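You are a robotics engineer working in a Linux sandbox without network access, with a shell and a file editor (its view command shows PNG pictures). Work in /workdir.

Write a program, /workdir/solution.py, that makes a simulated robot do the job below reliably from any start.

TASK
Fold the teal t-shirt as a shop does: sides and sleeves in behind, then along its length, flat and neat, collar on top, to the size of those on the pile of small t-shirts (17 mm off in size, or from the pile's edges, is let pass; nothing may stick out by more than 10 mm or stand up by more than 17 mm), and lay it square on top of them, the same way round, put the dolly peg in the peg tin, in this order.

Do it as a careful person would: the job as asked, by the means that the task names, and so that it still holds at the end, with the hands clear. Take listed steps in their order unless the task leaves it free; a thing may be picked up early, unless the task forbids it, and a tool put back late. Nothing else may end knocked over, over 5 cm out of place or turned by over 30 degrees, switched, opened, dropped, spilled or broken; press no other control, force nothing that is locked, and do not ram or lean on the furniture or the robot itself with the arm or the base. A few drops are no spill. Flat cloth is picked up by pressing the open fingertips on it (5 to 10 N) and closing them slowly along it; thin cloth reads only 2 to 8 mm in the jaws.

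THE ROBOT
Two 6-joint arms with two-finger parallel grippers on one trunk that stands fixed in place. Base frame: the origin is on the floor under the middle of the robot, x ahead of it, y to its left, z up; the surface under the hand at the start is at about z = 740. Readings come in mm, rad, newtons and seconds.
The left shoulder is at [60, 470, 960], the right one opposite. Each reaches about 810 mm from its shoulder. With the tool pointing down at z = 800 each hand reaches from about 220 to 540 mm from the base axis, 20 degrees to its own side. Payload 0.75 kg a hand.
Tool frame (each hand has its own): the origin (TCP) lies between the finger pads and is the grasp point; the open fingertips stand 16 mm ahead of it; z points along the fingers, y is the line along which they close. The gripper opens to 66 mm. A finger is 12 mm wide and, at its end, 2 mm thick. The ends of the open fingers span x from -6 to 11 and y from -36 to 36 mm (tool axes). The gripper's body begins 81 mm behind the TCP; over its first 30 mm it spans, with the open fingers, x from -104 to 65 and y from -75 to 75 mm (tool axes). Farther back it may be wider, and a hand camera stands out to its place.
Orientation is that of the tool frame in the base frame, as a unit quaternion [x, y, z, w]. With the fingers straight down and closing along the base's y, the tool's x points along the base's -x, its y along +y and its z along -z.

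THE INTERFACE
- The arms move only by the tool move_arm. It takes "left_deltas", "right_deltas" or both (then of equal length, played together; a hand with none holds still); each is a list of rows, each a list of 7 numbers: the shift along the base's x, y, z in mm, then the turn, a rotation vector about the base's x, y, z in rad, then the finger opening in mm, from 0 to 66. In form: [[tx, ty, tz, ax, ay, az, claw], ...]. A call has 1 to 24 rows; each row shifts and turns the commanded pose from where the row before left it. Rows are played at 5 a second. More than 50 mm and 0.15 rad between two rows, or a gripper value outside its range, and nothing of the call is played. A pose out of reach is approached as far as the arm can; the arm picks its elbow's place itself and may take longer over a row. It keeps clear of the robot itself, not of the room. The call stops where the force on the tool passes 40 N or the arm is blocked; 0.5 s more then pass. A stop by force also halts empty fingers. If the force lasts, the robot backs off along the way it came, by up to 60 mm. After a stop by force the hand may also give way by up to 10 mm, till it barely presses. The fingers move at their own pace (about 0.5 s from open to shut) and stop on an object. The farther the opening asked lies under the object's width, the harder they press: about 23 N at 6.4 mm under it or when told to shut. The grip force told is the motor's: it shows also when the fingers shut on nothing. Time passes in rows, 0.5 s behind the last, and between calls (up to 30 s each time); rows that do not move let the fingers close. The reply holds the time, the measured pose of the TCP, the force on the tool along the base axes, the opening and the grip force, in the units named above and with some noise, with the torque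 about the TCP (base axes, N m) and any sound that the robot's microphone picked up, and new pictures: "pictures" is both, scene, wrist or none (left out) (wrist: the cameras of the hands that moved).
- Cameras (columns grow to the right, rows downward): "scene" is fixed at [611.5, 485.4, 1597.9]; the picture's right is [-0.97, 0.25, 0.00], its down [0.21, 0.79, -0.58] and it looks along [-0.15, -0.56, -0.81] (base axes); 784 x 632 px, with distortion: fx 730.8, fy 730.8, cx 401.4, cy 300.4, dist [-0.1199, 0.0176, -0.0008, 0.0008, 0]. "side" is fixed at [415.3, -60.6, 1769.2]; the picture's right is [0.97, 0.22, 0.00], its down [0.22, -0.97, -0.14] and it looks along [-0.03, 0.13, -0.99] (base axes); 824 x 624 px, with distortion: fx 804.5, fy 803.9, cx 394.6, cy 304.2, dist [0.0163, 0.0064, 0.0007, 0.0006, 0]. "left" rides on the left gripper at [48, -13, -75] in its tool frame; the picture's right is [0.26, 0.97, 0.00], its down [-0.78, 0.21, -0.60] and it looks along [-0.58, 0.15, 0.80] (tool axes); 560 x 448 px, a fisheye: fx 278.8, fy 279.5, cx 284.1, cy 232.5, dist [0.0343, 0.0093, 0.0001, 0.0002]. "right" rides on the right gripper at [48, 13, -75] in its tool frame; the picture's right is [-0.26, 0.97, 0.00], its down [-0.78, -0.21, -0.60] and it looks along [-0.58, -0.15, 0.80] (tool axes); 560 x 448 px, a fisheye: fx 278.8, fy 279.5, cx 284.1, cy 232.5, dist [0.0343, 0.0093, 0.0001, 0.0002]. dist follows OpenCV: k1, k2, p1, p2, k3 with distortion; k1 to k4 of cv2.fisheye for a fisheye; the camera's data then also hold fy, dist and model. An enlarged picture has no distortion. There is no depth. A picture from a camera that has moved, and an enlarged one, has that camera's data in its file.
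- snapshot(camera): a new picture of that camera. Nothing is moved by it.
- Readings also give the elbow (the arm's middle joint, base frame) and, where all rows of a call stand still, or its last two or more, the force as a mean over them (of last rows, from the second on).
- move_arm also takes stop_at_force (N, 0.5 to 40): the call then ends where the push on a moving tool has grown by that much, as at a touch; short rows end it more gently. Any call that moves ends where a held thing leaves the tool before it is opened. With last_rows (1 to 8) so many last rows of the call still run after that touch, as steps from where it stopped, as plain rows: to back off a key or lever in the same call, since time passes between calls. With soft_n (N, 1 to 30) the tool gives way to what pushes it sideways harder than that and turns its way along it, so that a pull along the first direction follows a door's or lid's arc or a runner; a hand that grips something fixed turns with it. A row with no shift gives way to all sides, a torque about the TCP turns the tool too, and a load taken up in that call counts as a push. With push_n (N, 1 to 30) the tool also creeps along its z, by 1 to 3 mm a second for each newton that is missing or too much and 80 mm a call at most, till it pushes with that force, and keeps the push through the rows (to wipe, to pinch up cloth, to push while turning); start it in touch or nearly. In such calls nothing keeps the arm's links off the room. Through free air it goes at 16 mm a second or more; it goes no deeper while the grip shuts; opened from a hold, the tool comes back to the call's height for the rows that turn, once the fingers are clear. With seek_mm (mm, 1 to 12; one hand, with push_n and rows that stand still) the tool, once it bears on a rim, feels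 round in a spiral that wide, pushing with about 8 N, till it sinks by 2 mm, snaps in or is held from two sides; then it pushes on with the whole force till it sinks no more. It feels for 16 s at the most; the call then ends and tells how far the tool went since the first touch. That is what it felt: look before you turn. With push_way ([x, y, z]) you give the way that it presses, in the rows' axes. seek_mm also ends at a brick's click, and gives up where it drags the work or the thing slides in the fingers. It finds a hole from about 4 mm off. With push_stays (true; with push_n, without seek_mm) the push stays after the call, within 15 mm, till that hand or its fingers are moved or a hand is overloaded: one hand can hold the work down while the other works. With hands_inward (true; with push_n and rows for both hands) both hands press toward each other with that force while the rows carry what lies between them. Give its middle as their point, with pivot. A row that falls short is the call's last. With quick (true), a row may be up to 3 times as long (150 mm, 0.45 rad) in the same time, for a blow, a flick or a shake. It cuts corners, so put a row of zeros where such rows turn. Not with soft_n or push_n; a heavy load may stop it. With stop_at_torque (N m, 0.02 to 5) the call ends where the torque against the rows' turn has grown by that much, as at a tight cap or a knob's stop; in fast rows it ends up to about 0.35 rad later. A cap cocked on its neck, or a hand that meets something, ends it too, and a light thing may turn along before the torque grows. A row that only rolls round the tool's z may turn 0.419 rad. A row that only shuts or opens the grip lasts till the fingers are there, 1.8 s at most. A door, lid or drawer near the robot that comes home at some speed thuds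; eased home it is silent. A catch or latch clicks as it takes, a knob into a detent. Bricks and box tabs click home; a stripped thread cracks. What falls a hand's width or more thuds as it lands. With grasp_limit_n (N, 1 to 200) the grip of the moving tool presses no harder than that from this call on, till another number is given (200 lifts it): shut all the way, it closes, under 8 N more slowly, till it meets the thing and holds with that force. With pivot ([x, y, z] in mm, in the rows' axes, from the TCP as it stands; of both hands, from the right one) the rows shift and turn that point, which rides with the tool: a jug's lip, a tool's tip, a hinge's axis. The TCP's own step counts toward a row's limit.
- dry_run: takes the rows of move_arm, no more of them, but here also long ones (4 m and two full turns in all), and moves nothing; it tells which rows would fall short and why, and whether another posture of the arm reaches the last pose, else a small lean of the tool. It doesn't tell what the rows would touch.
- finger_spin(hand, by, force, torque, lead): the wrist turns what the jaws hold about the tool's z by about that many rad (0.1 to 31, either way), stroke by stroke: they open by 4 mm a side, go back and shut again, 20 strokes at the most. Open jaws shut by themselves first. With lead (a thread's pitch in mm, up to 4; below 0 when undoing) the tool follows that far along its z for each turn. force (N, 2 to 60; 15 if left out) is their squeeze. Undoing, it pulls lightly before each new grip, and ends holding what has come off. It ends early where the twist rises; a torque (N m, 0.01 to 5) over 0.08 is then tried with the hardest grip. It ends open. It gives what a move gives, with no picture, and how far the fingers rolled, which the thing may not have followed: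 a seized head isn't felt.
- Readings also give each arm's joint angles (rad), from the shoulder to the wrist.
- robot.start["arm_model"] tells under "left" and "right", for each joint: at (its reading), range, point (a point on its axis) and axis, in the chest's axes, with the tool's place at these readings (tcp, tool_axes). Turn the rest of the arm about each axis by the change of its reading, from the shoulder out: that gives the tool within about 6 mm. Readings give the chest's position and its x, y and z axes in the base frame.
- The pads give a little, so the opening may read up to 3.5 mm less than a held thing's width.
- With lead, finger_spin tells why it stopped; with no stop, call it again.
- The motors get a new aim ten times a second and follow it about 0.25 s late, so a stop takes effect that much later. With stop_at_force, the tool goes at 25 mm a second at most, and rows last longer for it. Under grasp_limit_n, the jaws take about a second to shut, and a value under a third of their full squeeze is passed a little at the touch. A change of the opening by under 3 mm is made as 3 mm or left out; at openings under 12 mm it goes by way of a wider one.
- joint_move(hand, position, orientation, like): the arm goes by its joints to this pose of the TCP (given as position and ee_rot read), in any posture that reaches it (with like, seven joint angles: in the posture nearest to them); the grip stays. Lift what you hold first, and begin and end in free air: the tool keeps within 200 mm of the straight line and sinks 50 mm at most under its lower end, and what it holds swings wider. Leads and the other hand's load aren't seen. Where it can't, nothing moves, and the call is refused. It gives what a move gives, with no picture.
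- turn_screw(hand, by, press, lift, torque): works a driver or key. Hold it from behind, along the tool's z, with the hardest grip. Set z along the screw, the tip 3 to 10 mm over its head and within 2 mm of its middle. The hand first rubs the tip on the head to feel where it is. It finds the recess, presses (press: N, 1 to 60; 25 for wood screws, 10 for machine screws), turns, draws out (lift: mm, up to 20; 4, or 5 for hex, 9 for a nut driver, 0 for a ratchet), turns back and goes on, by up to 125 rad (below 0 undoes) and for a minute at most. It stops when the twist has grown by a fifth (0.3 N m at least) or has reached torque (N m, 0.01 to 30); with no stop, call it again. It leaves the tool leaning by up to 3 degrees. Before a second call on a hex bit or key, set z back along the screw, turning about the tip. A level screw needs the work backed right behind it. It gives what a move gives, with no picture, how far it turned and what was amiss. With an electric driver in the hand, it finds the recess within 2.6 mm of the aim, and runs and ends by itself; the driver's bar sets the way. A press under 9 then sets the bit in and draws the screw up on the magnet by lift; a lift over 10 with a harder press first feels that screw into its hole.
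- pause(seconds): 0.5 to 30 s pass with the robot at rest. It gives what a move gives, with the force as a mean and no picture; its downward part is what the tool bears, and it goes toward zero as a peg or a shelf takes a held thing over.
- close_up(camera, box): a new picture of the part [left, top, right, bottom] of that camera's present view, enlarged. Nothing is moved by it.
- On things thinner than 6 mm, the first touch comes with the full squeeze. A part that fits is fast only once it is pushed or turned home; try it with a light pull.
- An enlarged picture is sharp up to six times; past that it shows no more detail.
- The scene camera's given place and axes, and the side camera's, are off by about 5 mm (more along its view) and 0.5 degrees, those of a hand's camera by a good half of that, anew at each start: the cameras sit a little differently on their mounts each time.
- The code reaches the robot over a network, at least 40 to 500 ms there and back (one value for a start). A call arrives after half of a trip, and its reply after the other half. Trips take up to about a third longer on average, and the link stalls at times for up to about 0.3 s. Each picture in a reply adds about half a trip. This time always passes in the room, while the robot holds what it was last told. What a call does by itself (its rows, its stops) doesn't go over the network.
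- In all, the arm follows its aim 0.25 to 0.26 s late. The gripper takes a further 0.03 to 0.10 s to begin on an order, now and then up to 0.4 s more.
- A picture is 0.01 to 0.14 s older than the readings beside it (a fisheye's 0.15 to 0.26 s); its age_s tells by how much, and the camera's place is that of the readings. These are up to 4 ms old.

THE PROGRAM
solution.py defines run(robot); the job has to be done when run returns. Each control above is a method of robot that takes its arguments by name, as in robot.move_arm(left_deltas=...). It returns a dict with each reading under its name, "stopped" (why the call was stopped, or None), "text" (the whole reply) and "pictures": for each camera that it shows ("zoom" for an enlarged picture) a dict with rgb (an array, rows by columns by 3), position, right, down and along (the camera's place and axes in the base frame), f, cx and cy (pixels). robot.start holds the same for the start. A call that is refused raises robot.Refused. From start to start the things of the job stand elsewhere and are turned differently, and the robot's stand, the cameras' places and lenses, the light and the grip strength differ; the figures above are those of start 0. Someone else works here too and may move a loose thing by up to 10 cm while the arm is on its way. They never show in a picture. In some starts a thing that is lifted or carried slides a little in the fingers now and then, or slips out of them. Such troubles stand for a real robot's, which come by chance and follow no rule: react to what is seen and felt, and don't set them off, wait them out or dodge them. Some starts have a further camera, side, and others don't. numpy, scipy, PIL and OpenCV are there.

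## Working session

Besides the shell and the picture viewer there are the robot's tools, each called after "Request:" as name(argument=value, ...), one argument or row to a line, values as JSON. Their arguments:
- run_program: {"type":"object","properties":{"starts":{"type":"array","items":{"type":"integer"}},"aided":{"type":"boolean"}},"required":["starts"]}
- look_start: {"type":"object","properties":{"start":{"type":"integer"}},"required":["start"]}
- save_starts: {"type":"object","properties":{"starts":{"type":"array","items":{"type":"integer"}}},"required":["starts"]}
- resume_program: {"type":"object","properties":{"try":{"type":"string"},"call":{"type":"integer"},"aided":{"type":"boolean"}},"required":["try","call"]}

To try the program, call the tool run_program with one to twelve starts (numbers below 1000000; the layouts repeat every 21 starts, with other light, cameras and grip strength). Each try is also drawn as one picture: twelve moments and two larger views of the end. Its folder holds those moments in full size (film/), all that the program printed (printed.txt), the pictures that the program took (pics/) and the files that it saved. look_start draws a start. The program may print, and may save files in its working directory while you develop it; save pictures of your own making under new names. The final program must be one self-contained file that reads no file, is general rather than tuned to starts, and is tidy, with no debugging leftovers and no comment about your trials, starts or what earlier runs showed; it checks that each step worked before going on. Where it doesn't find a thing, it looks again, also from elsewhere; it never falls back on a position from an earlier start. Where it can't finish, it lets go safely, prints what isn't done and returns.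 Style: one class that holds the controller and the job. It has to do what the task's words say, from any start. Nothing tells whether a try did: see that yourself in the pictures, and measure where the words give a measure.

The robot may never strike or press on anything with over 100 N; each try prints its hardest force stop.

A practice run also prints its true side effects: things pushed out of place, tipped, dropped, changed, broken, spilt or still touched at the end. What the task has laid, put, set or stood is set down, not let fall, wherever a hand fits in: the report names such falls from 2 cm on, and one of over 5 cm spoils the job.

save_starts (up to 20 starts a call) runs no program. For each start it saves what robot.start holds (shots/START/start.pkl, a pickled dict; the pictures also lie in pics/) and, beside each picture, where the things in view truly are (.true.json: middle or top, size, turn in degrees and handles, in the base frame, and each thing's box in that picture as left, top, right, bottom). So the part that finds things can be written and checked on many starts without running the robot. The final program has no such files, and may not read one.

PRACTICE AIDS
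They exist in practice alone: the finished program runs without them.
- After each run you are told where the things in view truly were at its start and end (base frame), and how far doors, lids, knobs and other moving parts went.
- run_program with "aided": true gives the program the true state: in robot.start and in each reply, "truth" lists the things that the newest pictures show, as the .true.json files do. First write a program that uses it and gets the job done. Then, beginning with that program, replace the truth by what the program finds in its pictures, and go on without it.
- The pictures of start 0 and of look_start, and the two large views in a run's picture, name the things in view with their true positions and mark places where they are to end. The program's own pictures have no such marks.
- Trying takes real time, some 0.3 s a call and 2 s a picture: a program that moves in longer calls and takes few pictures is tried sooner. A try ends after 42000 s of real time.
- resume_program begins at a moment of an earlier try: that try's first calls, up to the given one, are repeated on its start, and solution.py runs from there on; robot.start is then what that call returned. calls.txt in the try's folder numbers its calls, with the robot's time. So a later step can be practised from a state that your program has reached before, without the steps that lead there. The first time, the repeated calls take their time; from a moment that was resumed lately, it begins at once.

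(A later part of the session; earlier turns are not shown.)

```bash
cd /workdir && cat src/c_control.py
```

```text
# Poses of the right hand (the left one mirrors them): out of the way, and three that overlook the table.
REST = (300, -470, 1080, 0, 0, 0)
ACROSS = (460, -215, 1160, 0.8, 0.43, 2.0)
OVER = (378, -185, 1140, 0.5, 0.1, -1.45)
WIDE = (400, -556, 1210, 0.5, 0.25, 1.7)
# Close looks at the solid things: distance, and heading off the arm's own.
CLOSE_LOOKS = {"tin": ((230, 0.0),), "peg": ((200, 0.9), (110, 0.0)), "pile": ((340, 0.8), (340, 0.0))}
# Where they can be gripped (place in their own frame, the jaws' lie, a penalty), and what the jaws then read.
GRASPS = {"peg": [(0, 0, 2, 0, 0)],
          "tin": [(x, y, 28, 0, abs(x) / 150) for x in (-35, 0, 35) for y in (-49, 49)]
          + [(x, 0, 28, np.pi / 2, 0.4) for x in (-74, 74)]}
GRIPPED = {"peg": (8, 19), "tin": (0.6, 7)}
# Where the peg fits into the tin: how far beside its middle, and how much turned.
BERTHS = [(0, 0), (0, -0.3), (0, 0.3), (0, -0.6), (0, 0.6), (-18, 0), (18, 0)]
# The height from which the shirt hangs free, and the one at which it is let go.
HANG, LOW = 440.0, 8.0
# A fold: how far outside the wanted edge its crease is aimed, at the sleeve, at the hem's corner, and across the shirt.
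SLEEVE_CREASE, CORNER_CREASE, CROSS_CREASE = 12.0, 4.0, 14.0
# Where the folded shirt is taken up; the jaws reach so far over its edge, so far from its collar end.
PICK_PLACE, SCOOP, SCOOP_FROM_COLLAR = vec(490, -20, 0), 36.0, 100.0
# The fingertips' way up from that edge (y, height, tilt), and their way over the pile (x, y, height, tilt, twist):
# they sweep the hanging shirt across it, which tucks the free sleeve under, and then lay it back over that sleeve.
LIFT = [(40, 22, 0.45), (54, 50, 0.1), (81, 85, 0), (116, 135, 0), (96, 270, 0)]
APPROACH = (40, 170, 214, -0.2, 0)
SWEEP = [(26, -60, 204, -0.2, 0.2), (2, -122, 172, -0.2, 0.2)]
LAY_BACK = [(0, -104, 130, -0.4, 0.2), (0, -45, 99, -0.9, 0.07), (0, 20, 58, -1.2, -0.04), (0, 59, 15, -1.25, -0.06),
            (0, 49, 13, -1.25, -0.06)]
# Where the shirt on the pile is patted flat.
PATS = [(52, 60), (52, 0), (52, -60), (-56, -60), (-56, 0), (-56, 60)]
# How often the shirt is laid on the pile at most.
LAY_ATTEMPTS = 3
# Under this area the shirt is a heap; over so many cells of its print, it lies face up.
HEAP_AREA, DUCK_CELLS = 55000, 30
# What must be clear for the folding, about the middle of the hem.
WORK_AREA = mirrored([(-70, 0), (-70, 250), (320, 270), (440, 150), (460, 0)])


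class Unfinished(Exception):
    """A step of the job could not be done."""


class ShirtFolder:
    """The controller and the job."""

    def __init__(self, robot):
        self.robot, self.reply = robot, robot.start
        # What the calibration finds. A hand: six joint offsets, then the turn and shift of its camera.
        self.errors = {"left": np.zeros(12), "right": np.zeros(12), "scene": np.zeros(6), "side": np.zeros(6)}
        self.white, self.things, self.homes, self.arms = {}, {}, {}, {}
        self.room, self.cloth, self.bench = None, None, vec(300, 0, 0)
        self.last_held = np.zeros((2, 2))
        for hand in HANDS:
            self.arms[hand] = Bag(grip=66, floor=TABLE + 4)
            self.take_stock(hand, [self.own(hand, REST)])

    # ---- Readings

    def measured(self, hand):
        return vec(*self.reply[hand + "_position"]), Rotation.from_quat(self.reply[hand + "_ee_rot"]).as_matrix()

    def joints(self, hand):
        return arm_joints(hand, *self.measured(hand))

    def gap(self, hand):
        return self.reply[hand + "_finger_gap"]

    def tip(self, hand):
        """Where the fingertips truly are."""
        tcp, axes = arm_chain(hand, self.joints(hand) + self.errors[hand][:6])[:2]
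        return tcp + FINGERTIP * axes[:, 2]

    def actual(self, hand, like):
        """The pose that the hand is in, with the roll and the slant of the pose like."""
        axes = self.measured(hand)[1] @ turn(1, like[6]) @ turn(2, -like[5])
        tip = self.tip(hand)
        heading = like[3] + wrap(bearing(axes[:, 1]) - np.pi / 2 - like[3])
        return make_pose(tip, heading, np.arctan2(axes[:2, 2] @ way(heading), -axes[2, 2]), *like[5:])

    # ---- Motion

    @staticmethod
    def between(hand, start, goal, share):
        """A pose on the way; leaning further, or drawn in, where it would be out of reach."""
        pose = start + (goal - start) * share
        for extra in np.copysign(np.arange(0, 0.6, 0.04), np.cos(pose[3] - outward(hand, pose))):
            leaning = pose + make_pose((0, 0, 0), tilt=extra)
            if share == 1 or reachable(hand, leaning, 0.3):
                return leaning
        tcp, axes = tool_frame(pose)
        stretch = tcp - WRIST * axes[:, 2] - SHOULDER[hand]
        return pose - make_pose(unit(stretch) * max(norm(stretch) - 597, 0))

    def aim(self, hand, pose):
        """The command that brings the hand to a pose, allowing for sag and friction."""
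        arm = self.arms[hand]
        q = arm_joints(hand, *tool_frame(pose)) - self.errors[hand][:6]
        arm.going = np.clip(arm.going + (q - arm.q) / 0.004, -1, 1)
        arm.q = q
        lead = q + joint_lag(hand, q, arm.going)
        lead[2] = max(lead[2], 0.16)
        return arm_chain(hand, lead)[:2]

    def move(self, plan, step=45.0, **options):
        """Play a plan: for each hand that moves, equally many stops, each a pose or (pose, opening).

        A pose of None stays where the hand is. Returns whether the whole plan was played.
        """
        stops = {hand: [s if isinstance(s, tuple) else (s, None) for s in plan[hand]] for hand in plan}
        rows = {hand: [] for hand in plan}
        for leg in zip(*stops.values()):
            start = {hand: self.arms[hand].pose for hand in plan}
            goal = {hand: start[hand] if pose is None else pose for hand, (pose, _) in zip(plan, leg)}
            grips = {hand: (self.arms[hand].grip, self.arms[hand].grip if grip is None else grip)
                     for hand, (_, grip) in zip(plan, leg)}
            count = max(max(norm((goal[h] - start[h])[:3]) / step, norm((goal[h] - start[h])[3:]) / 0.13) for h in plan)
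            for share in np.linspace(0, 1, max(2, int(np.ceil(count)) + 1))[1:]:
                poses = {hand: self.between(hand, start[hand], goal[hand], share) for hand in plan}
                shifts = {}
                for hand, pose in poses.items():
                    arm = self.arms[hand]
                    tcp, axes = self.aim(hand, pose)
                    shifts[hand] = np.r_[tcp - arm.command[0], Rotation.from_matrix(axes @ arm.command[1].T).as_rotvec()]
                    arm.command, arm.pose, arm.grip = (tcp, axes), pose, grips[hand][1]
                most = 2.95 if options.get("quick") else 1
                parts = max(1, *(int(np.ceil(max(norm(s[:3]) / 49.5, norm(s[3:]) / 0.149) / most)) for s in shifts.values()))
                for hand, shift in shifts.items():
                    rows[hand] += [Bag(row=[*map(float, shift / parts), float(self.arms[hand].grip)], pose=poses[hand])] * parts
        total = len(rows[next(iter(plan))])
        size = int(np.ceil(total / np.ceil(total / 24)))
        for first in range(0, total, size):
            batch = {hand + "_deltas": [r.row for r in rows[hand][first:first + size]] for hand in plan}
            self.reply = self.robot.move_arm(**batch, **options)
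            if self.reply["stopped"] or "out of reach" in self.reply["text"]:
                for hand in plan:
                    self.take_stock(hand, [r.pose for r in rows[hand][first:first + size]])
                return False
        return True

    def take_stock(self, hand, poses):
        """Guess the command from the readings, as after a move along these poses that was cut short."""
        arm = self.arms[hand]
        arm.pose = self.actual(hand, min(poses, key=lambda p: norm(p[:3] - self.tip(hand))))
        arm.q, arm.going, arm.doubt = self.joints(hand), np.zeros(6), 5.0
        arm.command = arm_chain(hand, arm.q + joint_lag(hand, arm.q, arm.going))[:2]

    def learn(self, hand):
        """In free air, how far the hand is off tells where its command truly is."""
        arm = self.arms[hand]
        share = arm.doubt / (arm.doubt + 1)
        (tcp, axes), (meant, meant_axes) = self.measured(hand), arm_chain(hand, arm.q)[:2]
        twist = Rotation.from_matrix(axes @ meant_axes.T) ** share
        arm.command = arm.command[0] + share * (tcp - meant), twist.as_matrix() @ arm.command[1]
        arm.doubt = share + 0.02

    # ---- Cameras

    def view(self, name, picture=None):
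        """A picture with its camera's data and its colour masks."""
        if picture is None:
            picture = self.robot.snapshot(camera=name)["pictures"][name]
        u, _, v = np.linalg.svd(np.column_stack([picture["right"], picture["down"], picture["along"]]))
        view = Bag(name=name, rgb=picture["rgb"], given=(vec(*picture["position"]), u @ v),
                   focal=vec(picture["f"], picture.get("fy", picture["f"])), centre=vec(picture["cx"], picture["cy"]),
                   fisheye=picture.get("model") == "fisheye", dist=vec(*picture.get("dist", [0] * 5)))
        free = np.zeros(view.rgb.shape[:2], np.uint8)
        free[2:-2, 2:-2] = 1
        if name in HANDS:
            tcp, axes = self.measured(name)
            view.q = self.joints(name)
            view.position, view.axes = view.given
            view.given = (view.position - tcp) @ axes, axes.T @ view.axes
            free &= cv2.circle(np.zeros_like(free), np.int32(view.centre).tolist(), 310, 1, -1)
            for side in (1, -1):
                finger = (FINGER + vec(0, self.gap(name) / 2, 0)) * vec(1, side, 1)
                edges = np.linspace(finger[:, None], finger[None], 6).reshape(-1, 3)
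                cv2.fillConvexPoly(free, cv2.convexHull(np.int32(project(view, tcp + edges @ axes.T))), 0)
            free = cv2.erode(free, np.ones((7, 7)))
        self.orient(view, self.errors)
        for hand in set(HANDS) - {name}:
            middles, radii = arm_balls(hand, *self.measured(hand))
            for pixel, size in zip(project(view, middles), 1.35 * radii / norm(middles - view.position)):
                cv2.circle(free, np.int32(pixel).tolist(), int(size * view.focal[0]), 0, -1)
        view.free = free > 0
        if name not in self.white:
            self.white[name] = self.table_colour(view)
        view.masks = colour_masks(view.rgb, self.white[name])
        return view

    @staticmethod
    def table_colour(view):
        rgb = view.rgb[view.free].astype(float)
        high, low = rgb.max(1), rgb.min(1)
        pale = (high > 0.7 * np.percentile(high, 95)) & (high - low < 0.3 * high)
        return np.median(rgb[pale], axis=0)

    @staticmethod
    def orient(view, errors):
        """Set a view's true place and axes from the calibration."""
        error, (position, axes) = errors[view.name], view.given
        position, axes = position + error[-3:], axes @ cv2.Rodrigues(error[-6:-3].copy())[0]
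        if view.name in HANDS:
            tcp, tool = arm_chain(view.name, view.q + error[:6])[:2]
            position, axes = tcp + tool @ position, tool @ axes
        view.position, view.axes = position, axes

    def calibrate(self, views):
        """Find the errors of arms and cameras, and the solid things' places, from how all views agree."""
        found = {name: agreeing([s for view in views for s in sightings(view, name)], 70) for name in THINGS}
        rough = {name: max(group, key=lambda s: (s.whole, s.seen[1].mean())).at for name, group in found.items() if group}
        found = {name: [s for s in found[name] if s.whole] for name in rough}
        spread = np.r_[np.tile(np.r_[0.02, 0.025, 0.025, 0.045, 0.04, 0.045, [0.005] * 3, [2.0] * 3], 2),
                       np.tile(np.r_[[0.007] * 3, [4.0] * 3], 2)]

        def unpack(x):
            errors = dict(zip(self.errors, np.split(x[:36] * spread, (12, 24, 30))))
            return errors, dict(zip(found, x[36:].reshape(-1, 3) * vec(10, 10, 0.1)))

        def misfit(x):
            errors, places = unpack(x)
            for view in views:
                self.orient(view, errors)
            misses = [sighting_error(s, name, places[name]) for name in found for s in found[name]]
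            return np.concatenate([x[:36], 0.05 * (x - start)[36:], *misses])

        start = np.concatenate([np.zeros(36), *(at / vec(10, 10, 0.1) for at in rough.values())])
        fit = least_squares(misfit, start, loss="soft_l1", max_nfev=40, diff_step=1e-4)
        fit = least_squares(misfit, fit.x, loss="cauchy", f_scale=1.5, max_nfev=20, diff_step=1e-4)
        misfit(fit.x)
        self.errors, self.things = unpack(fit.x)
```

```bash
cd /workdir && cat src/b_vision.py src/b_wshirt.py
```

```text
def project(view, points):
    """Pixels of points in a view; far outside the picture where the camera cannot see them."""
    p = (points - view.position) @ view.axes
    r = np.hypot(p[..., 0], p[..., 1]) + 1e-9
    k = view.dist
    if view.fisheye:
        t = np.arctan2(r, p[..., 2])
        flat = p[..., :2] * (t * (1 + t * t * (k[0] + t * t * (k[1] + t * t * (k[2] + t * t * k[3])))) / r)[..., None]
        hidden = t > 2.0
    else:
        flat = p[..., :2] / np.maximum(p[..., 2:], 1e-3)
        x, y = flat[..., 0], flat[..., 1]
        s = np.minimum(x * x + y * y, 2.0)
        flat = flat * (1 + s * (k[0] + s * (k[1] + s * k[4])))[..., None] + np.stack(
            [2 * k[2] * x * y + k[3] * (s + 2 * x * x), k[2] * (s + 2 * y * y) + 2 * k[3] * x * y], -1)
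        hidden = s > 1.5
    return np.where(hidden[..., None], -1e4, flat * view.focal + view.centre)


def ground(view, pixels, z):
    """Where the rays through some pixels meet the height z."""
    m = (np.asarray(pixels, float).reshape(-1, 1, 2) - view.centre) / view.focal
    undo = cv2.fisheye.undistortPoints if view.fisheye else cv2.undistortPoints
    rays = np.c_[undo(m, np.eye(3), view.dist)[:, 0], np.ones(len(m))] @ view.axes.T
    return (view.position + rays * ((z - view.position[2]) / np.minimum(rays[:, 2], -1e-3))[:, None])[:, :2]


def from_above(view, image, z, grid=GRID):
    """An image of a view, drawn on the grid at the height z."""
    uv = project(view, np.dstack([grid, np.full(grid.shape[:2], z)])).astype(np.float32)
    return cv2.remap(image.astype(np.float32), uv[..., 0], uv[..., 1], cv2.INTER_LINEAR)


def cells(points):
    """Grid (column, row) of table points."""
    return ((np.asarray(points)[..., :2] - GRID[0, 0]) / CELL)[..., ::-1]


def sample(image, points):
    at = np.moveaxis(cells(points)[..., ::-1], -1, 0)
    return ndimage.map_coordinates(np.asarray(image, np.float32), at, order=1, mode="nearest")


def draw(polygon):
    mask = np.zeros(GRID.shape[:2], np.uint8)
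    return cv2.fillPoly(mask, [np.int32(cells(polygon) * 16)], 1, shift=4) > 0


def depth_in(mask):
    """Distance to the mask's border, positive inside."""
    inside, outside = (cv2.distanceTransform(np.uint8(m), cv2.DIST_L2, 5) for m in (mask, ~mask))
    return CELL * np.where(mask, inside - 0.5, 0.5 - outside)


def largest(mask):
    count, labels, stats, _ = cv2.connectedComponentsWithStats(np.uint8(mask), connectivity=4)
    return labels == 1 + stats[1:, cv2.CC_STAT_AREA].argmax() if count > 1 else mask


def outline(mask):
    """The border of a mask as table points, counterclockwise, one for each cell's length."""
    line = max(cv2.findContours(np.uint8(mask), cv2.RETR_EXTERNAL, cv2.CHAIN_APPROX_NONE)[0], key=len)[:, 0]
    line = ndimage.gaussian_filter1d(line[:, ::-1] * CELL + GRID[0, 0], 1.0, axis=0, mode="wrap")
    line = line if cv2.contourArea(np.float32(line), True) > 0 else line[::-1]
    run = np.r_[0, np.cumsum(norm(np.diff(line, axis=0)))]
    return np.stack([np.interp(np.arange(0, run[-1], CELL), run, c) for c in line.T], -1)


def border(polygon):
    ends = zip(polygon, np.roll(polygon, -1, axis=0))
    return np.vstack([np.linspace(a, b, int(norm(b - a) / 6), endpoint=False) for a, b in ends])


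def settle(depth, points, at):
    """The place near at where the points lie best on a mask's border, given the depth in that mask."""
    return least_squares(lambda at: sample(depth, place(points, at)), at, loss="soft_l1", f_scale=2,
                         x_scale=(1, 1, 0.01), max_nfev=60).x


def colour_masks(rgb, white):
    """Which pixels show what, by their colour against the table's."""
    light = cv2.GaussianBlur(rgb, (0, 0), 0.7).astype(np.float32) / np.float32(white)
    hue, sat, val = cv2.split(cv2.cvtColor(light, cv2.COLOR_RGB2HSV))
    level = np.percentile(val, 97)
    return Bag(
        teal=(hue > 150) & (hue < 215) & (sat > 0.27) & (val > 0.04 * level),
        tin=((hue < 14) | (hue > 340)) & (sat > 0.42) & (val > 0.1 * level),
        pile=(hue > 14) & (hue < 34) & (sat > 0.45) & (val > 0.25 * level),
        peg=(hue > 22) & (hue < 52) & (sat > 0.2) & (val > 0.3 * level),
        duck=(hue > 38) & (hue < 75) & (sat > 0.35) & (val > 0.25 * level),
        table=(sat < 0.16) & (val > 0.62 * level),
        dark=(sat < 0.45) & (val < 0.3 * level), val=val / level)


def mirrored(half):
    """A whole outline from its left half."""
    half = np.array(half, float)
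    return np.vstack([half, half[::-1] * vec(1, -1)])


def rounded_box(length, width, radius, heights):
    ring = [vec(length / 2 - radius, width / 2 - radius) * np.sign(way(a)) + radius * way(a)
            for a in np.arange(0.01, 6.28, np.pi / 8)]
    return np.array([[*p, TABLE + z] for z in heights for p in ring])


# The solid things: points on their skin (long side along x), and the height of their middle.
PILE_TOP, PILE_SIZE = TABLE + 62, vec(226, 186)
FOLDED = mirrored([(97, 0), (101, 32), (108, 50), (89, 89), (-10, 89), (-98, 83), (-106, 72), (-109, 0)])
NECKLINE = vec(100, 0) - vec(57, 55) * way(np.linspace(-1.1, 1.1, 15))
THINGS = {
    "tin": Bag(skin=np.vstack([rounded_box(149, 99, 19, (6, 49)), rounded_box(140, 90, 15, (1,))]), z=TABLE + 25),
    "peg": Bag(skin=np.vstack([rounded_box(107, 15, 6, (7,)), rounded_box(100, 8, 3, (1, 14))]), z=TABLE + 7),
    "pile": Bag(skin=np.array([[*p, z] for p in FOLDED for z in (PILE_TOP - 11, PILE_TOP - 4)]), z=PILE_TOP - 8)}
SPOKES = np.array([way(a) for a in np.arange(6) * np.pi / 6])


def extent(pixels):
    """Middle and half width of a blob along each spoke."""
    along = pixels @ SPOKES.T
    return np.array([along.max(0) + along.min(0), along.max(0) - along.min(0)]) / 2


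def sightings(view, name):
    """The blobs of a view that could be the thing, each with its rough place and whether it is wholly seen."""
    thing, found = THINGS[name], []
    count, labels, stats, _ = cv2.connectedComponentsWithStats(np.uint8(getattr(view.masks, name)))
    for label in 1 + np.flatnonzero(stats[1:, cv2.CC_STAT_AREA] > 40):
        blob = np.uint8(labels == label)
        ring = cv2.dilate(blob, np.ones((7, 7))) > blob
        hull = cv2.convexHull(cv2.findNonZero(blob))[:, 0].astype(float)
        spots = ground(view, hull, thing.z)
        if spots[:, 0].min() < 120 or abs(spots).max() > 960 or blob.sum() < 0.45 * cv2.contourArea(np.float32(hull)):
            continue
        centre = vec(*cv2.minAreaRect(np.float32(spots))[0])
        seen = extent(hull) + [[0], [0.5]]
        turns = np.arange(0, 2 * np.pi if name == "pile" else np.pi, 0.05)
        misfit = [abs(extent(project(view, place(thing.skin, vec(*centre, a))))[1] - seen[1]).mean() for a in turns]
        whole = view.free[ring].all() and view.masks.dark[ring].mean() < 0.3
        if min(misfit) < 1 + (0.13 if whole or name == "peg" else 0.3) * seen[1].mean():
            found.append(Bag(view=view, seen=seen, whole=whole, at=vec(*centre, turns[np.argmin(misfit)])))
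    return found


def sighting_error(sighting, name, at):
    model = extent(project(sighting.view, place(THINGS[name].skin, at)))
    return ((model - sighting.seen) * [[0.6], [0.25]]).ravel()


def agreeing(found, within):
    """The biggest group of sightings that tell the same place."""
    groups = [[b for b in found if norm(a.at[:2] - b.at[:2]) < within] for a in found]
    return max(groups, key=lambda g: len({id(s.view) for s in g}), default=[])


def sharpness(view):
    """How well a view shows each cell of the table: better from near and from straight above."""
    ray = np.dstack([GRID, np.full(GRID.shape[:2], TABLE)]) - view.position
    return ray[..., 2] ** 2 / (ray * ray).sum(-1) ** 2


def table_room(views, used):
    """Each cell's distance from the table's near edges: long straight steps in brightness around the used cells."""
    inside = GRID[used].mean(0)
    slope, total = 0, 1e-12
    for view in views:
        m = view.masks
        plain = view.free & (cv2.dilate(np.uint8(m.teal | m.tin | m.duck), np.ones((5, 5))) == 0)
        weight = cv2.erode(np.uint8(from_above(view, plain, TABLE) > 0.99), np.ones((9, 9))) * sharpness(view)
        shade = cv2.GaussianBlur(np.log(from_above(view, m.val, TABLE) + 0.15), (0, 0), 1.5)
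        slope = slope + np.dstack(np.gradient(shade)) * weight[..., None]
        total = total + weight
    slope = slope / total[..., None]
    steep = (norm(slope) > 0.006) & (GRID[..., 0] > 200)
    points, slope = GRID[steep] - inside, slope[steep]

    def edge(angle):
        square = -slope @ way(angle) > 0.9 * norm(slope)
        reach = np.int32(np.clip(points[square] @ way(angle) / CELL, 0, 599))
        length = CELL * np.bincount(reach, np.minimum(norm(slope[square]) / 0.015, 1), 600)
        length[:int(((GRID[used] - inside) @ way(angle)).max() / CELL) - 10] = 0
        strong = np.flatnonzero(length > max(260, 0.5 * length.max()))
        return length.max(), (strong[0] + length[strong[0]:strong[0] + 8].argmax()) * CELL if len(strong) else 2000

    skew = max(np.radians(np.arange(-60, 60, 0.7)), key=lambda a: edge(a + np.pi)[0] + edge(a + np.pi / 2)[0])
    rooms = [edge(skew + a)[1] - (GRID - inside) @ way(skew + a) for a in np.arange(1, 4) * np.pi / 2]
    return np.minimum(np.min(rooms, axis=0), GRID[..., 0] - 200)


def cloth_map(views, z=TABLE + 4):
    """The shirt from above: the cells that every view which sees them shows as cloth."""
    cloth, seen = np.ones(GRID.shape[:2], np.float32), np.zeros(GRID.shape[:2], bool)
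    duck = np.zeros(GRID.shape[:2], np.float32)
    for view in views:
        m = view.masks
        teal = m.teal & view.free
        whole = ndimage.binary_fill_holes(teal)
        count, labels = cv2.connectedComponents(np.uint8(m.duck & view.free))
        for label in np.unique(labels[cv2.dilate(np.uint8(teal), np.ones((5, 5))) > 0])[1:]:
            blob = np.uint8(labels == label)
            if teal[cv2.dilate(blob, np.ones((7, 7))) > cv2.dilate(blob, np.ones((3, 3)))].mean() > 0.4:
                whole |= cv2.dilate(blob, np.ones((3, 3))) > 0
        whole = ndimage.binary_fill_holes(whole)
        sees = from_above(view, view.free & (whole | ~m.dark), z) > 0.99
        cloth = np.where(sees, np.minimum(cloth, from_above(view, cv2.GaussianBlur(np.float32(whole), (0, 0), 0.6), z)), cloth)
        duck = np.maximum(duck, from_above(view, m.duck & whole, z))
        seen |= sees
    mask = largest(cv2.morphologyEx(np.uint8(seen & (cloth > 0.5)), cv2.MORPH_OPEN, np.ones((3, 3))) > 0)
    area = mask.sum() * CELL ** 2
    if area < 6000:
        return None
    mask = ndimage.binary_fill_holes(mask)
    rim = cv2.dilate(np.uint8(mask), np.ones((5, 5))) > mask
    return Bag(mask=mask, area=area, centre=GRID[mask].mean(0), outline=outline(mask), depth=depth_in(mask),
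               duck=GRID[mask & (duck > 0.5)], hidden=1 - seen[rim].mean(), views=views)


# The shirt in its own frame: the origin in the middle of the hem, x toward the collar.
HALF_WIDTH, LENGTH, HALF_FOLDED, FOLDED_LENGTH = 156.0, 428.0, 91.0, 224.0
SIDE_OUT = [(0, 0), (0, HALF_WIDTH), (245, HALF_WIDTH), (226, 182), (298, 234), (385, 135), (LENGTH, 48), (LENGTH - 9, 0)]
SIDE_IN = [(0, 0), (0, HALF_FOLDED), (406, HALF_FOLDED), (LENGTH, 48), (LENGTH - 9, 0)]
SHIRT, STRIP = mirrored(SIDE_OUT), mirrored(SIDE_IN)
HALF_DONE = np.vstack([SIDE_IN, SHIRT[len(SIDE_OUT):]])
# The folded shirt, about its middle: where it may be pushed, and the radius by which a push there turns it.
NUDGES, GYRATION = [vec(x, y) for x in (-65, -15, 35) for y in (-40, 0, 40)], 77.0


def corners(cloth, radius=28):
    """The outline's convex corners, each with the way it points and how sharp it is (0 straight, 0.5 square)."""
    disc = np.array([r * way(a) for r in np.linspace(0.3, 1, 4) * radius for a in np.arange(24) * np.pi / 12])
    covered = sample(cloth.mask, cloth.outline[:, None] + disc)
    sharp = 1 - 2 * covered.mean(1)
    peaks = np.flatnonzero((sharp == ndimage.maximum_filter1d(sharp, 21, mode="wrap")) & (sharp > 0.12))
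    return [Bag(index=i, point=cloth.outline[i], out=-unit(covered[i] @ disc), sharp=sharp[i]) for i in peaks]


def edges(cloth):
    """The stretches of the outline from corner to corner, counterclockwise, the most like the hem first."""
    found = []
    for first, second in permutations(corners(cloth), 2):
        span = second.point - first.point
        line = np.roll(cloth.outline, -first.index, axis=0) - first.point
        end = (second.index - first.index) % len(line)
        bulge = abs(line[:end] @ left_of(unit(span))).max()
        steps = np.array([20, 45, 70])
        sides = np.vstack([line[-steps], line[(end + steps) % len(line)] - span])
        slants = wrap(bearing(sides) - bearing(span) - np.pi / 2)
        doubt = ((norm(span) - 303) / 28) ** 2 + (bulge / 24) ** 2 + np.log1p((slants / 0.45) ** 2).sum() / 1.5
        found.append(Bag(ends=(first, second), length=norm(span), bulge=bulge, doubt=doubt,
                         frame=vec(*(first.point + span / 2), bearing(span) + np.pi / 2)))
    return sorted(found, key=lambda edge: edge.doubt)


def lie(cloth, shape, at):
    """How the cloth lies against a shape: the shape's place, their overlap, and the cloth's bounds in that frame."""
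    at = settle(cloth.depth, border(shape), at)
    mask, local = draw(place(shape, at)), unplace(cloth.outline, at)
    return Bag(at=at, overlap=(mask & cloth.mask).sum() / (mask | cloth.mask).sum(), low=local.min(0), high=local.max(0))


def sleeve_area(cloth, at):
    """How much cloth lies beside the body, on the side where it is less."""
    x, y = unplace(GRID[cloth.mask], at).T
    return min(((x > 190) & (y * side > HALF_WIDTH - 6)).sum() for side in (1, -1)) * CELL ** 2


def side_edge(cloth, at, side, start, end):
    """The straight line y(x), in a frame, along one side of the cloth between two values of x."""
    x, y = unplace(cloth.outline, at).T
    along = (x > start) & (x < end) & (y * side > 0)
    return np.poly1d(np.polyfit(x[along], y[along], 1))


def neck(cloth, at):
    """The y, in a frame, of the middle between the two high points beside the collar."""
    x, y = unplace(cloth.outline, at).T
    return max(np.arange(-30, 31), key=lambda middle: sum(x[abs(y - middle - side) < 4].max(initial=0) for side in (50, -50)))


def squared(cloth, at, start, end):
    """A folded shirt in the frame midway between a stretch of its sides: its bounds, and its width there."""
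    left, right = (side_edge(cloth, at, side, start, end) for side in (1, -1))
    middle = (left + right) / 2
    at = vec(*place(vec(0, middle(0)), at), at[2] + np.arctan(middle[1]))
    local = unplace(cloth.outline, at)
    return Bag(at=at, low=local.min(0), high=local.max(0), width=(left - right)((start + end) / 2))


def nudge_for(off):
    """Where to press on the shirt, and how far to push there, to undo its offset (x, y, turn) on the pile."""
    def option(point):
        effect = np.vstack([np.eye(2), left_of(point) / GYRATION])
        push, miss = np.linalg.lstsq(effect, -off * vec(1, 1, GYRATION), rcond=None)[:2]
        return miss.sum(), point, effect.T @ effect @ push

    return min(map(option, NUDGES), key=lambda choice: choice[0])[1:]
```

```bash
cd /workdir && cat src/d_things.py
```

```text
    # ---- Looking

    @staticmethod
    def own(hand, pose):
        """A pose of the right hand, mirrored for the left."""
        return vec(*pose, 0) * (vec(1, -1, 1, -1, 1, -1, 1) if hand == "left" else 1)

    def route(self, goals, grip, height=TABLE + 130):
        """A plan that takes empty hands over the things to these poses, one after the other if they would meet."""
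        plan = {}
        for hand, goal in goals.items():
            up, over = self.arms[hand].pose.copy(), goal.copy()
            up[2], over[2] = max(up[2], height), max(over[2], height)
            plan[hand] = [up, (over, grip), goal]
        for first in (None, *HANDS):
            ways = {h: [self.between(h, plan[h][0], plan[h][1][0], np.clip(2 * t - (h != first), 0, 1) if first else t)
                        for t in np.linspace(0.1, 0.9, 9)] for h in plan}
            if len(plan) < 2 or min(clearance(dict(zip(ways, poses))) for poses in zip(*ways.values())) > 5:
                break
        if first:
            plan = {h: [p[0], p[1], None, p[2]] if h == first else [p[0], None, p[1], p[2]] for h, p in plan.items()}
        return plan

    def travel(self, goals, grip=None):
        """Take empty hands to these poses, and the other hand out of their way. Returns whether they got there."""
        goals = dict(goals)
        for hand in HANDS:
            if hand not in goals and (self.arms[hand].pose[1] * SIDE[hand] < 400 or self.arms[hand].pose[2] < 1000):
                goals[hand] = self.own(hand, REST)
        for _ in range(2):
            if not goals or self.move(self.route(goals, grip)):
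                for hand in goals:
                    self.learn(hand)
                return True
            for hand in goals:
                self.retreat(hand)
        return False

    def retreat(self, hand):
        """After a move that was cut short, bring an empty hand back to its rest by its joints."""
        if self.tip(hand)[2] < TABLE + 120:
            self.move({hand: [self.arms[hand].pose + raised(90)]})
        tcp, axes = tool_frame(self.own(hand, REST))
        with suppress(self.robot.Refused):
            self.reply = self.robot.joint_move(hand=hand, position=tcp.tolist(), like=self.robot.start[hand + "_joint angles"],
                                               orientation=Rotation.from_matrix(axes).as_quat().tolist())
            self.take_stock(hand, [self.own(hand, REST)])

    def look_from(self, goals):
        self.travel(goals, 66)
        return [self.view(hand) for hand in goals]

    def look_at(self, hand, point, distance, aside=0.0):
        """A view of a point, with the fingers aimed at it from a distance; None if it is too far off."""
        heading = outward(hand, point) + aside
        for tilt in np.arange(0.1, 1.0, 0.05):
            pose = make_pose(point + distance * vec(*(-np.sin(tilt) * way(heading)), np.cos(tilt)), heading, tilt)
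            if reachable(hand, pose, 0.6):
                return self.look_from({hand: pose})[0]
        return None

    def survey(self):
        """Look the table over, calibrate, and find the table's edges and the things on it."""
        self.travel({}, 66)
        views = [self.view(name) for name in self.robot.start["pictures"] if name not in HANDS]
        for pose in (WIDE, ACROSS, OVER):
            views += self.look_from({hand: self.own(hand, pose) for hand in HANDS})
        self.calibrate(views)
        for hand, names in (("left", ("tin", "peg")), ("right", ("peg", "tin", "pile"))):
            for name in names:
                if name in self.things:
                    point = vec(*self.things[name][:2], THINGS[name].z)
                    views += [self.look_at(hand, point, *how) for how in CLOSE_LOOKS[name]]
        views = [view for view in views if view]
        self.calibrate(views)
        cloth = cloth_map(views[:8])
        if cloth is None:
            raise Unfinished("the teal t-shirt is not in sight")
        self.cloth = cloth
        self.room = table_room(views, self.keep_out() < 0)
        for name in THINGS:
            if name not in self.things:
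                self.locate(name)

    def nearer_hand(self, point):
        return min(HANDS, key=lambda hand: norm(point[:2] - SHOULDER[hand][:2]))

    def sight(self, name, views):
        """Take a thing's place from the views, if they show it. Returns whether they show all of it."""
        found = [s for view in views if view for s in sightings(view, name) if sample(self.room, s.at[None, :2])[0] > -20]
        if not found:
            return False
        best = max(found, key=lambda s: (s.whole, s.seen[1].mean()))
        at = best.at
        if best.whole:
            at = least_squares(lambda at: sighting_error(best, name, at), at, x_scale=(10, 10, 0.1)).x
        before = self.things.get(name, at)[2]
        self.things[name] = vec(*at[:2], before + wrap(at[2] - before, np.pi))
        return best.whole

    def locate(self, name, hand=None):
        """Look at a thing from close by; where it is not where it was, search the table for it."""
        distance, searches = CLOSE_LOOKS[name][-1][0], [OVER, WIDE, ACROSS]
        for attempt in range(12):
            before = self.things.get(name)
            if before is not None:
                point = vec(*before[:2], THINGS[name].z)
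                eye = hand if hand and attempt < 6 else self.nearer_hand(point)
                view = self.look_at(eye, point, distance + 30 * (attempt // 3), (0, 0.6, -0.6)[attempt % 3])
                if self.sight(name, [view]) and norm(self.things[name][:2] - before[:2]) < 35:
                    return self.things[name]
            if self.things.get(name) is before:
                self.sight(name, self.look_from({h: self.own(h, searches[attempt % 3]) for h in HANDS}))
        raise Unfinished(f"the {name} cannot be found")

    # ---- The tin and the peg

    def keep_out(self, without=None):
        """Distance of each cell from the other things on the table."""
        taken = self.cloth.mask.copy() if self.cloth else np.zeros(GRID.shape[:2], bool)
        for name, at in self.things.items():
            if name != without:
                taken |= draw(cv2.convexHull(np.float32(place(THINGS[name].skin, at)[:, :2]))[:, 0])
        return -depth_in(taken)

    def free_places(self, name, room, toward, pull):
        """Places (x, y, turn) where the thing stands on the table, best first: with most room, and near a point."""
        spots = GRID[::10, ::10].reshape(-1, 2)
        spots = spots[np.min([norm(spots - SHOULDER[hand][:2]) for hand in HANDS], axis=0) < 800]
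        room, skin = np.minimum(room, self.keep_out(name) - 35), THINGS[name].skin[:16, :2]
        places, scores = [], []
        for angle in np.arange(12) * np.pi / 12:
            points = spots[:, None] + place(skin, vec(0, 0, angle))
            stands = sample(self.room, points).min(1) > 10
            places.append(np.c_[spots, np.full(len(spots), angle)][stands])
            scores.append((np.minimum(sample(room, points).min(1), 60) - pull * norm(spots - toward))[stands])
        best = np.vstack(places)[np.argsort(-np.concatenate(scores))[:1500]]
        return [at + vec(0, 0, half) for at in best for half in (0, np.pi)]

    def carrying(self, name, start, goals, hands=HANDS):
        """How one hand can take the thing at start and set it down level at the first goal that allows it."""
        grasps = []
        for hand in hands:
            for x, y, z, along, penalty in GRASPS[name]:
                for heading, skew, tilt in product(along + vec(0, np.pi), (0, -0.25, 0.25), np.arange(0, 0.85, 0.1)):
                    grasp = Bag(hand=hand, tip=vec(x, y, TABLE + z), heading=heading, tilt=tilt)
                    grasp.take = holding(grasp, start, skew)
                    if grasp.take is not None:
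                        grasp.cost = penalty + tilt + 3 * abs(skew) + 0.3 * abs(grasp.take[3] - outward(hand, grasp.take))
                        grasps.append(grasp)
        grasps.sort(key=lambda grasp: grasp.cost)
        for goal in goals:
            for grasp in grasps:
                grasp.put, grasp.goal = holding(grasp, goal), goal
                if grasp.put is not None:
                    return grasp
        return None

    def carry(self, name, grasp, rise=0.0):
        """Take the thing and set it down rise above the table. Returns whether it was held all the way."""
        hand, (low, high) = grasp.hand, GRIPPED[name]
        take, put = (pose + raised(self.arms[hand].floor - TABLE - 2) for pose in (grasp.take, grasp.put))
        self.travel({hand: take + raised(45)}, 36)
        if not (self.move({hand: [take, (None, 0)]}, step=15) and low < self.gap(hand) < high):
            self.let_go(hand, take[2])
            return False
        self.homes.setdefault(name, self.things[name])
        held = unplace(place(THINGS[name].skin, self.things[name])[:, :2], take[[0, 1, 3]])
        swept = np.vstack([place(held, pose[[0, 1, 3]]) for pose in np.linspace(take, put, 25)[1:]])
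        lift = raised(14 if sample(self.keep_out(name), swept).min() > 5 else 70 if rise else 110)
        if not (self.move({hand: [take + lift, put + lift]}, step=35) and self.gap(hand) > low):
            self.things[name] = vec(*self.tip(hand)[:2], self.things[name][2] + self.arms[hand].pose[3] - take[3])
            self.let_go(hand, take[2] + rise)
            return False
        self.things[name] = grasp.goal
        self.let_go(hand, put[2] + rise)
        return True

    def let_go(self, hand, z):
        """Lower what the hand may still hold to the height z, open, and rise."""
        pose = self.arms[hand].pose.copy()
        if self.gap(hand) > 0.7:
            pose[2] = z
            self.move({hand: [pose]}, step=12)
        self.move({hand: [(None, min(self.gap(hand) + 13, 40)), pose + raised(65)]}, step=25)

    def bring(self, name, goals, rise=0.0):
        """One try at bringing the thing to one of the goals; if no hand can, to where both hands reach it."""
        at = self.locate(name)
        grasp = self.carrying(name, at, goals)
        if grasp is None:
            relays = self.free_places(name, self.room, vec(370, 0), 0.25)[:300]
            grasp, rise = self.carrying(name, at, (relay for relay in relays if self.carrying(name, relay, goals[:20]))), 0.0
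        if grasp is None:
            raise Unfinished(f"the {name} is out of reach")
        if grasp.hand != self.nearer_hand(at):
            grasp = self.carrying(name, self.locate(name, grasp.hand), [grasp.goal], [grasp.hand])
        return grasp is not None and self.carry(name, grasp, rise)

    def clear_away(self, name):
        """Set the thing aside if it lies where the shirt is to be folded."""
        away = -depth_in(draw(place(WORK_AREA, self.bench)) | self.way_to_pile())
        goals = self.free_places(name, np.minimum(away, 2 * self.room), vec(560, 400), 0.06)
        goals = goals[next((i for i, at in enumerate(goals) if self.carrying(name, at, [at])), 0):][:300]
        enough = min(0, sample(away, place(THINGS[name].skin, goals[-1])).min()) - 12
        for _ in range(7):
            if sample(away, place(THINGS[name].skin, self.things[name])).min() > enough:
                return
            self.bring(name, goals)
            self.locate(name)
        raise Unfinished(f"the {name} could not be set aside")

    def way_to_pile(self):
        """The cells over which the heap and the pile travel to the bench."""
        ends = np.vstack([self.cloth.outline, place(FOLDED * 1.3, self.things["pile"]), place(STRIP, self.bench)])
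        return draw(cv2.convexHull(np.float32(ends))[:, 0])

    def put_tin_back(self):
        """Bring the tin back to where it stood; a little nearer if that is at the end of the arm's reach."""
        if "tin" not in self.homes:
            return
        home = self.homes["tin"]
        toward = SHOULDER[self.nearer_hand(home)][:2] - home[:2]
        home = home + vec(*(unit(toward) * np.clip(norm(toward) - 675, 0, 20)), 0)
        for _ in range(7):
            at = self.locate("tin")
            if norm(at[:2] - home[:2]) < 20 and abs(wrap(at[2] - home[2])) < 0.3:
                return
            self.bring("tin", [home + vec(0, 0, skew) for skew in (0, -0.2, 0.2)])
        raise Unfinished("the tin could not be put back")

    def peg_in_tin(self):
        """Whether the peg is seen on the tin's floor."""
        hand = self.nearer_hand(self.things["tin"])
        floor = draw(place(rounded_box(144, 94, 15, (0,)), self.locate("tin", hand)))
        view = self.view(hand)
        return (from_above(view, view.masks.peg & view.free, TABLE + 10)[floor] > 0.5).sum() * CELL ** 2 > 450

    def put_peg_in_tin(self):
        for _ in range(7):
            if self.peg_in_tin():
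                return
            tin = self.things["tin"]
            self.bring("peg", [vec(*place(vec(0, aside), tin), tin[2] + skew + half) for aside, skew in BERTHS
                               for half in (0, np.pi)], 5)
        raise Unfinished("the peg is not in the tin")
```

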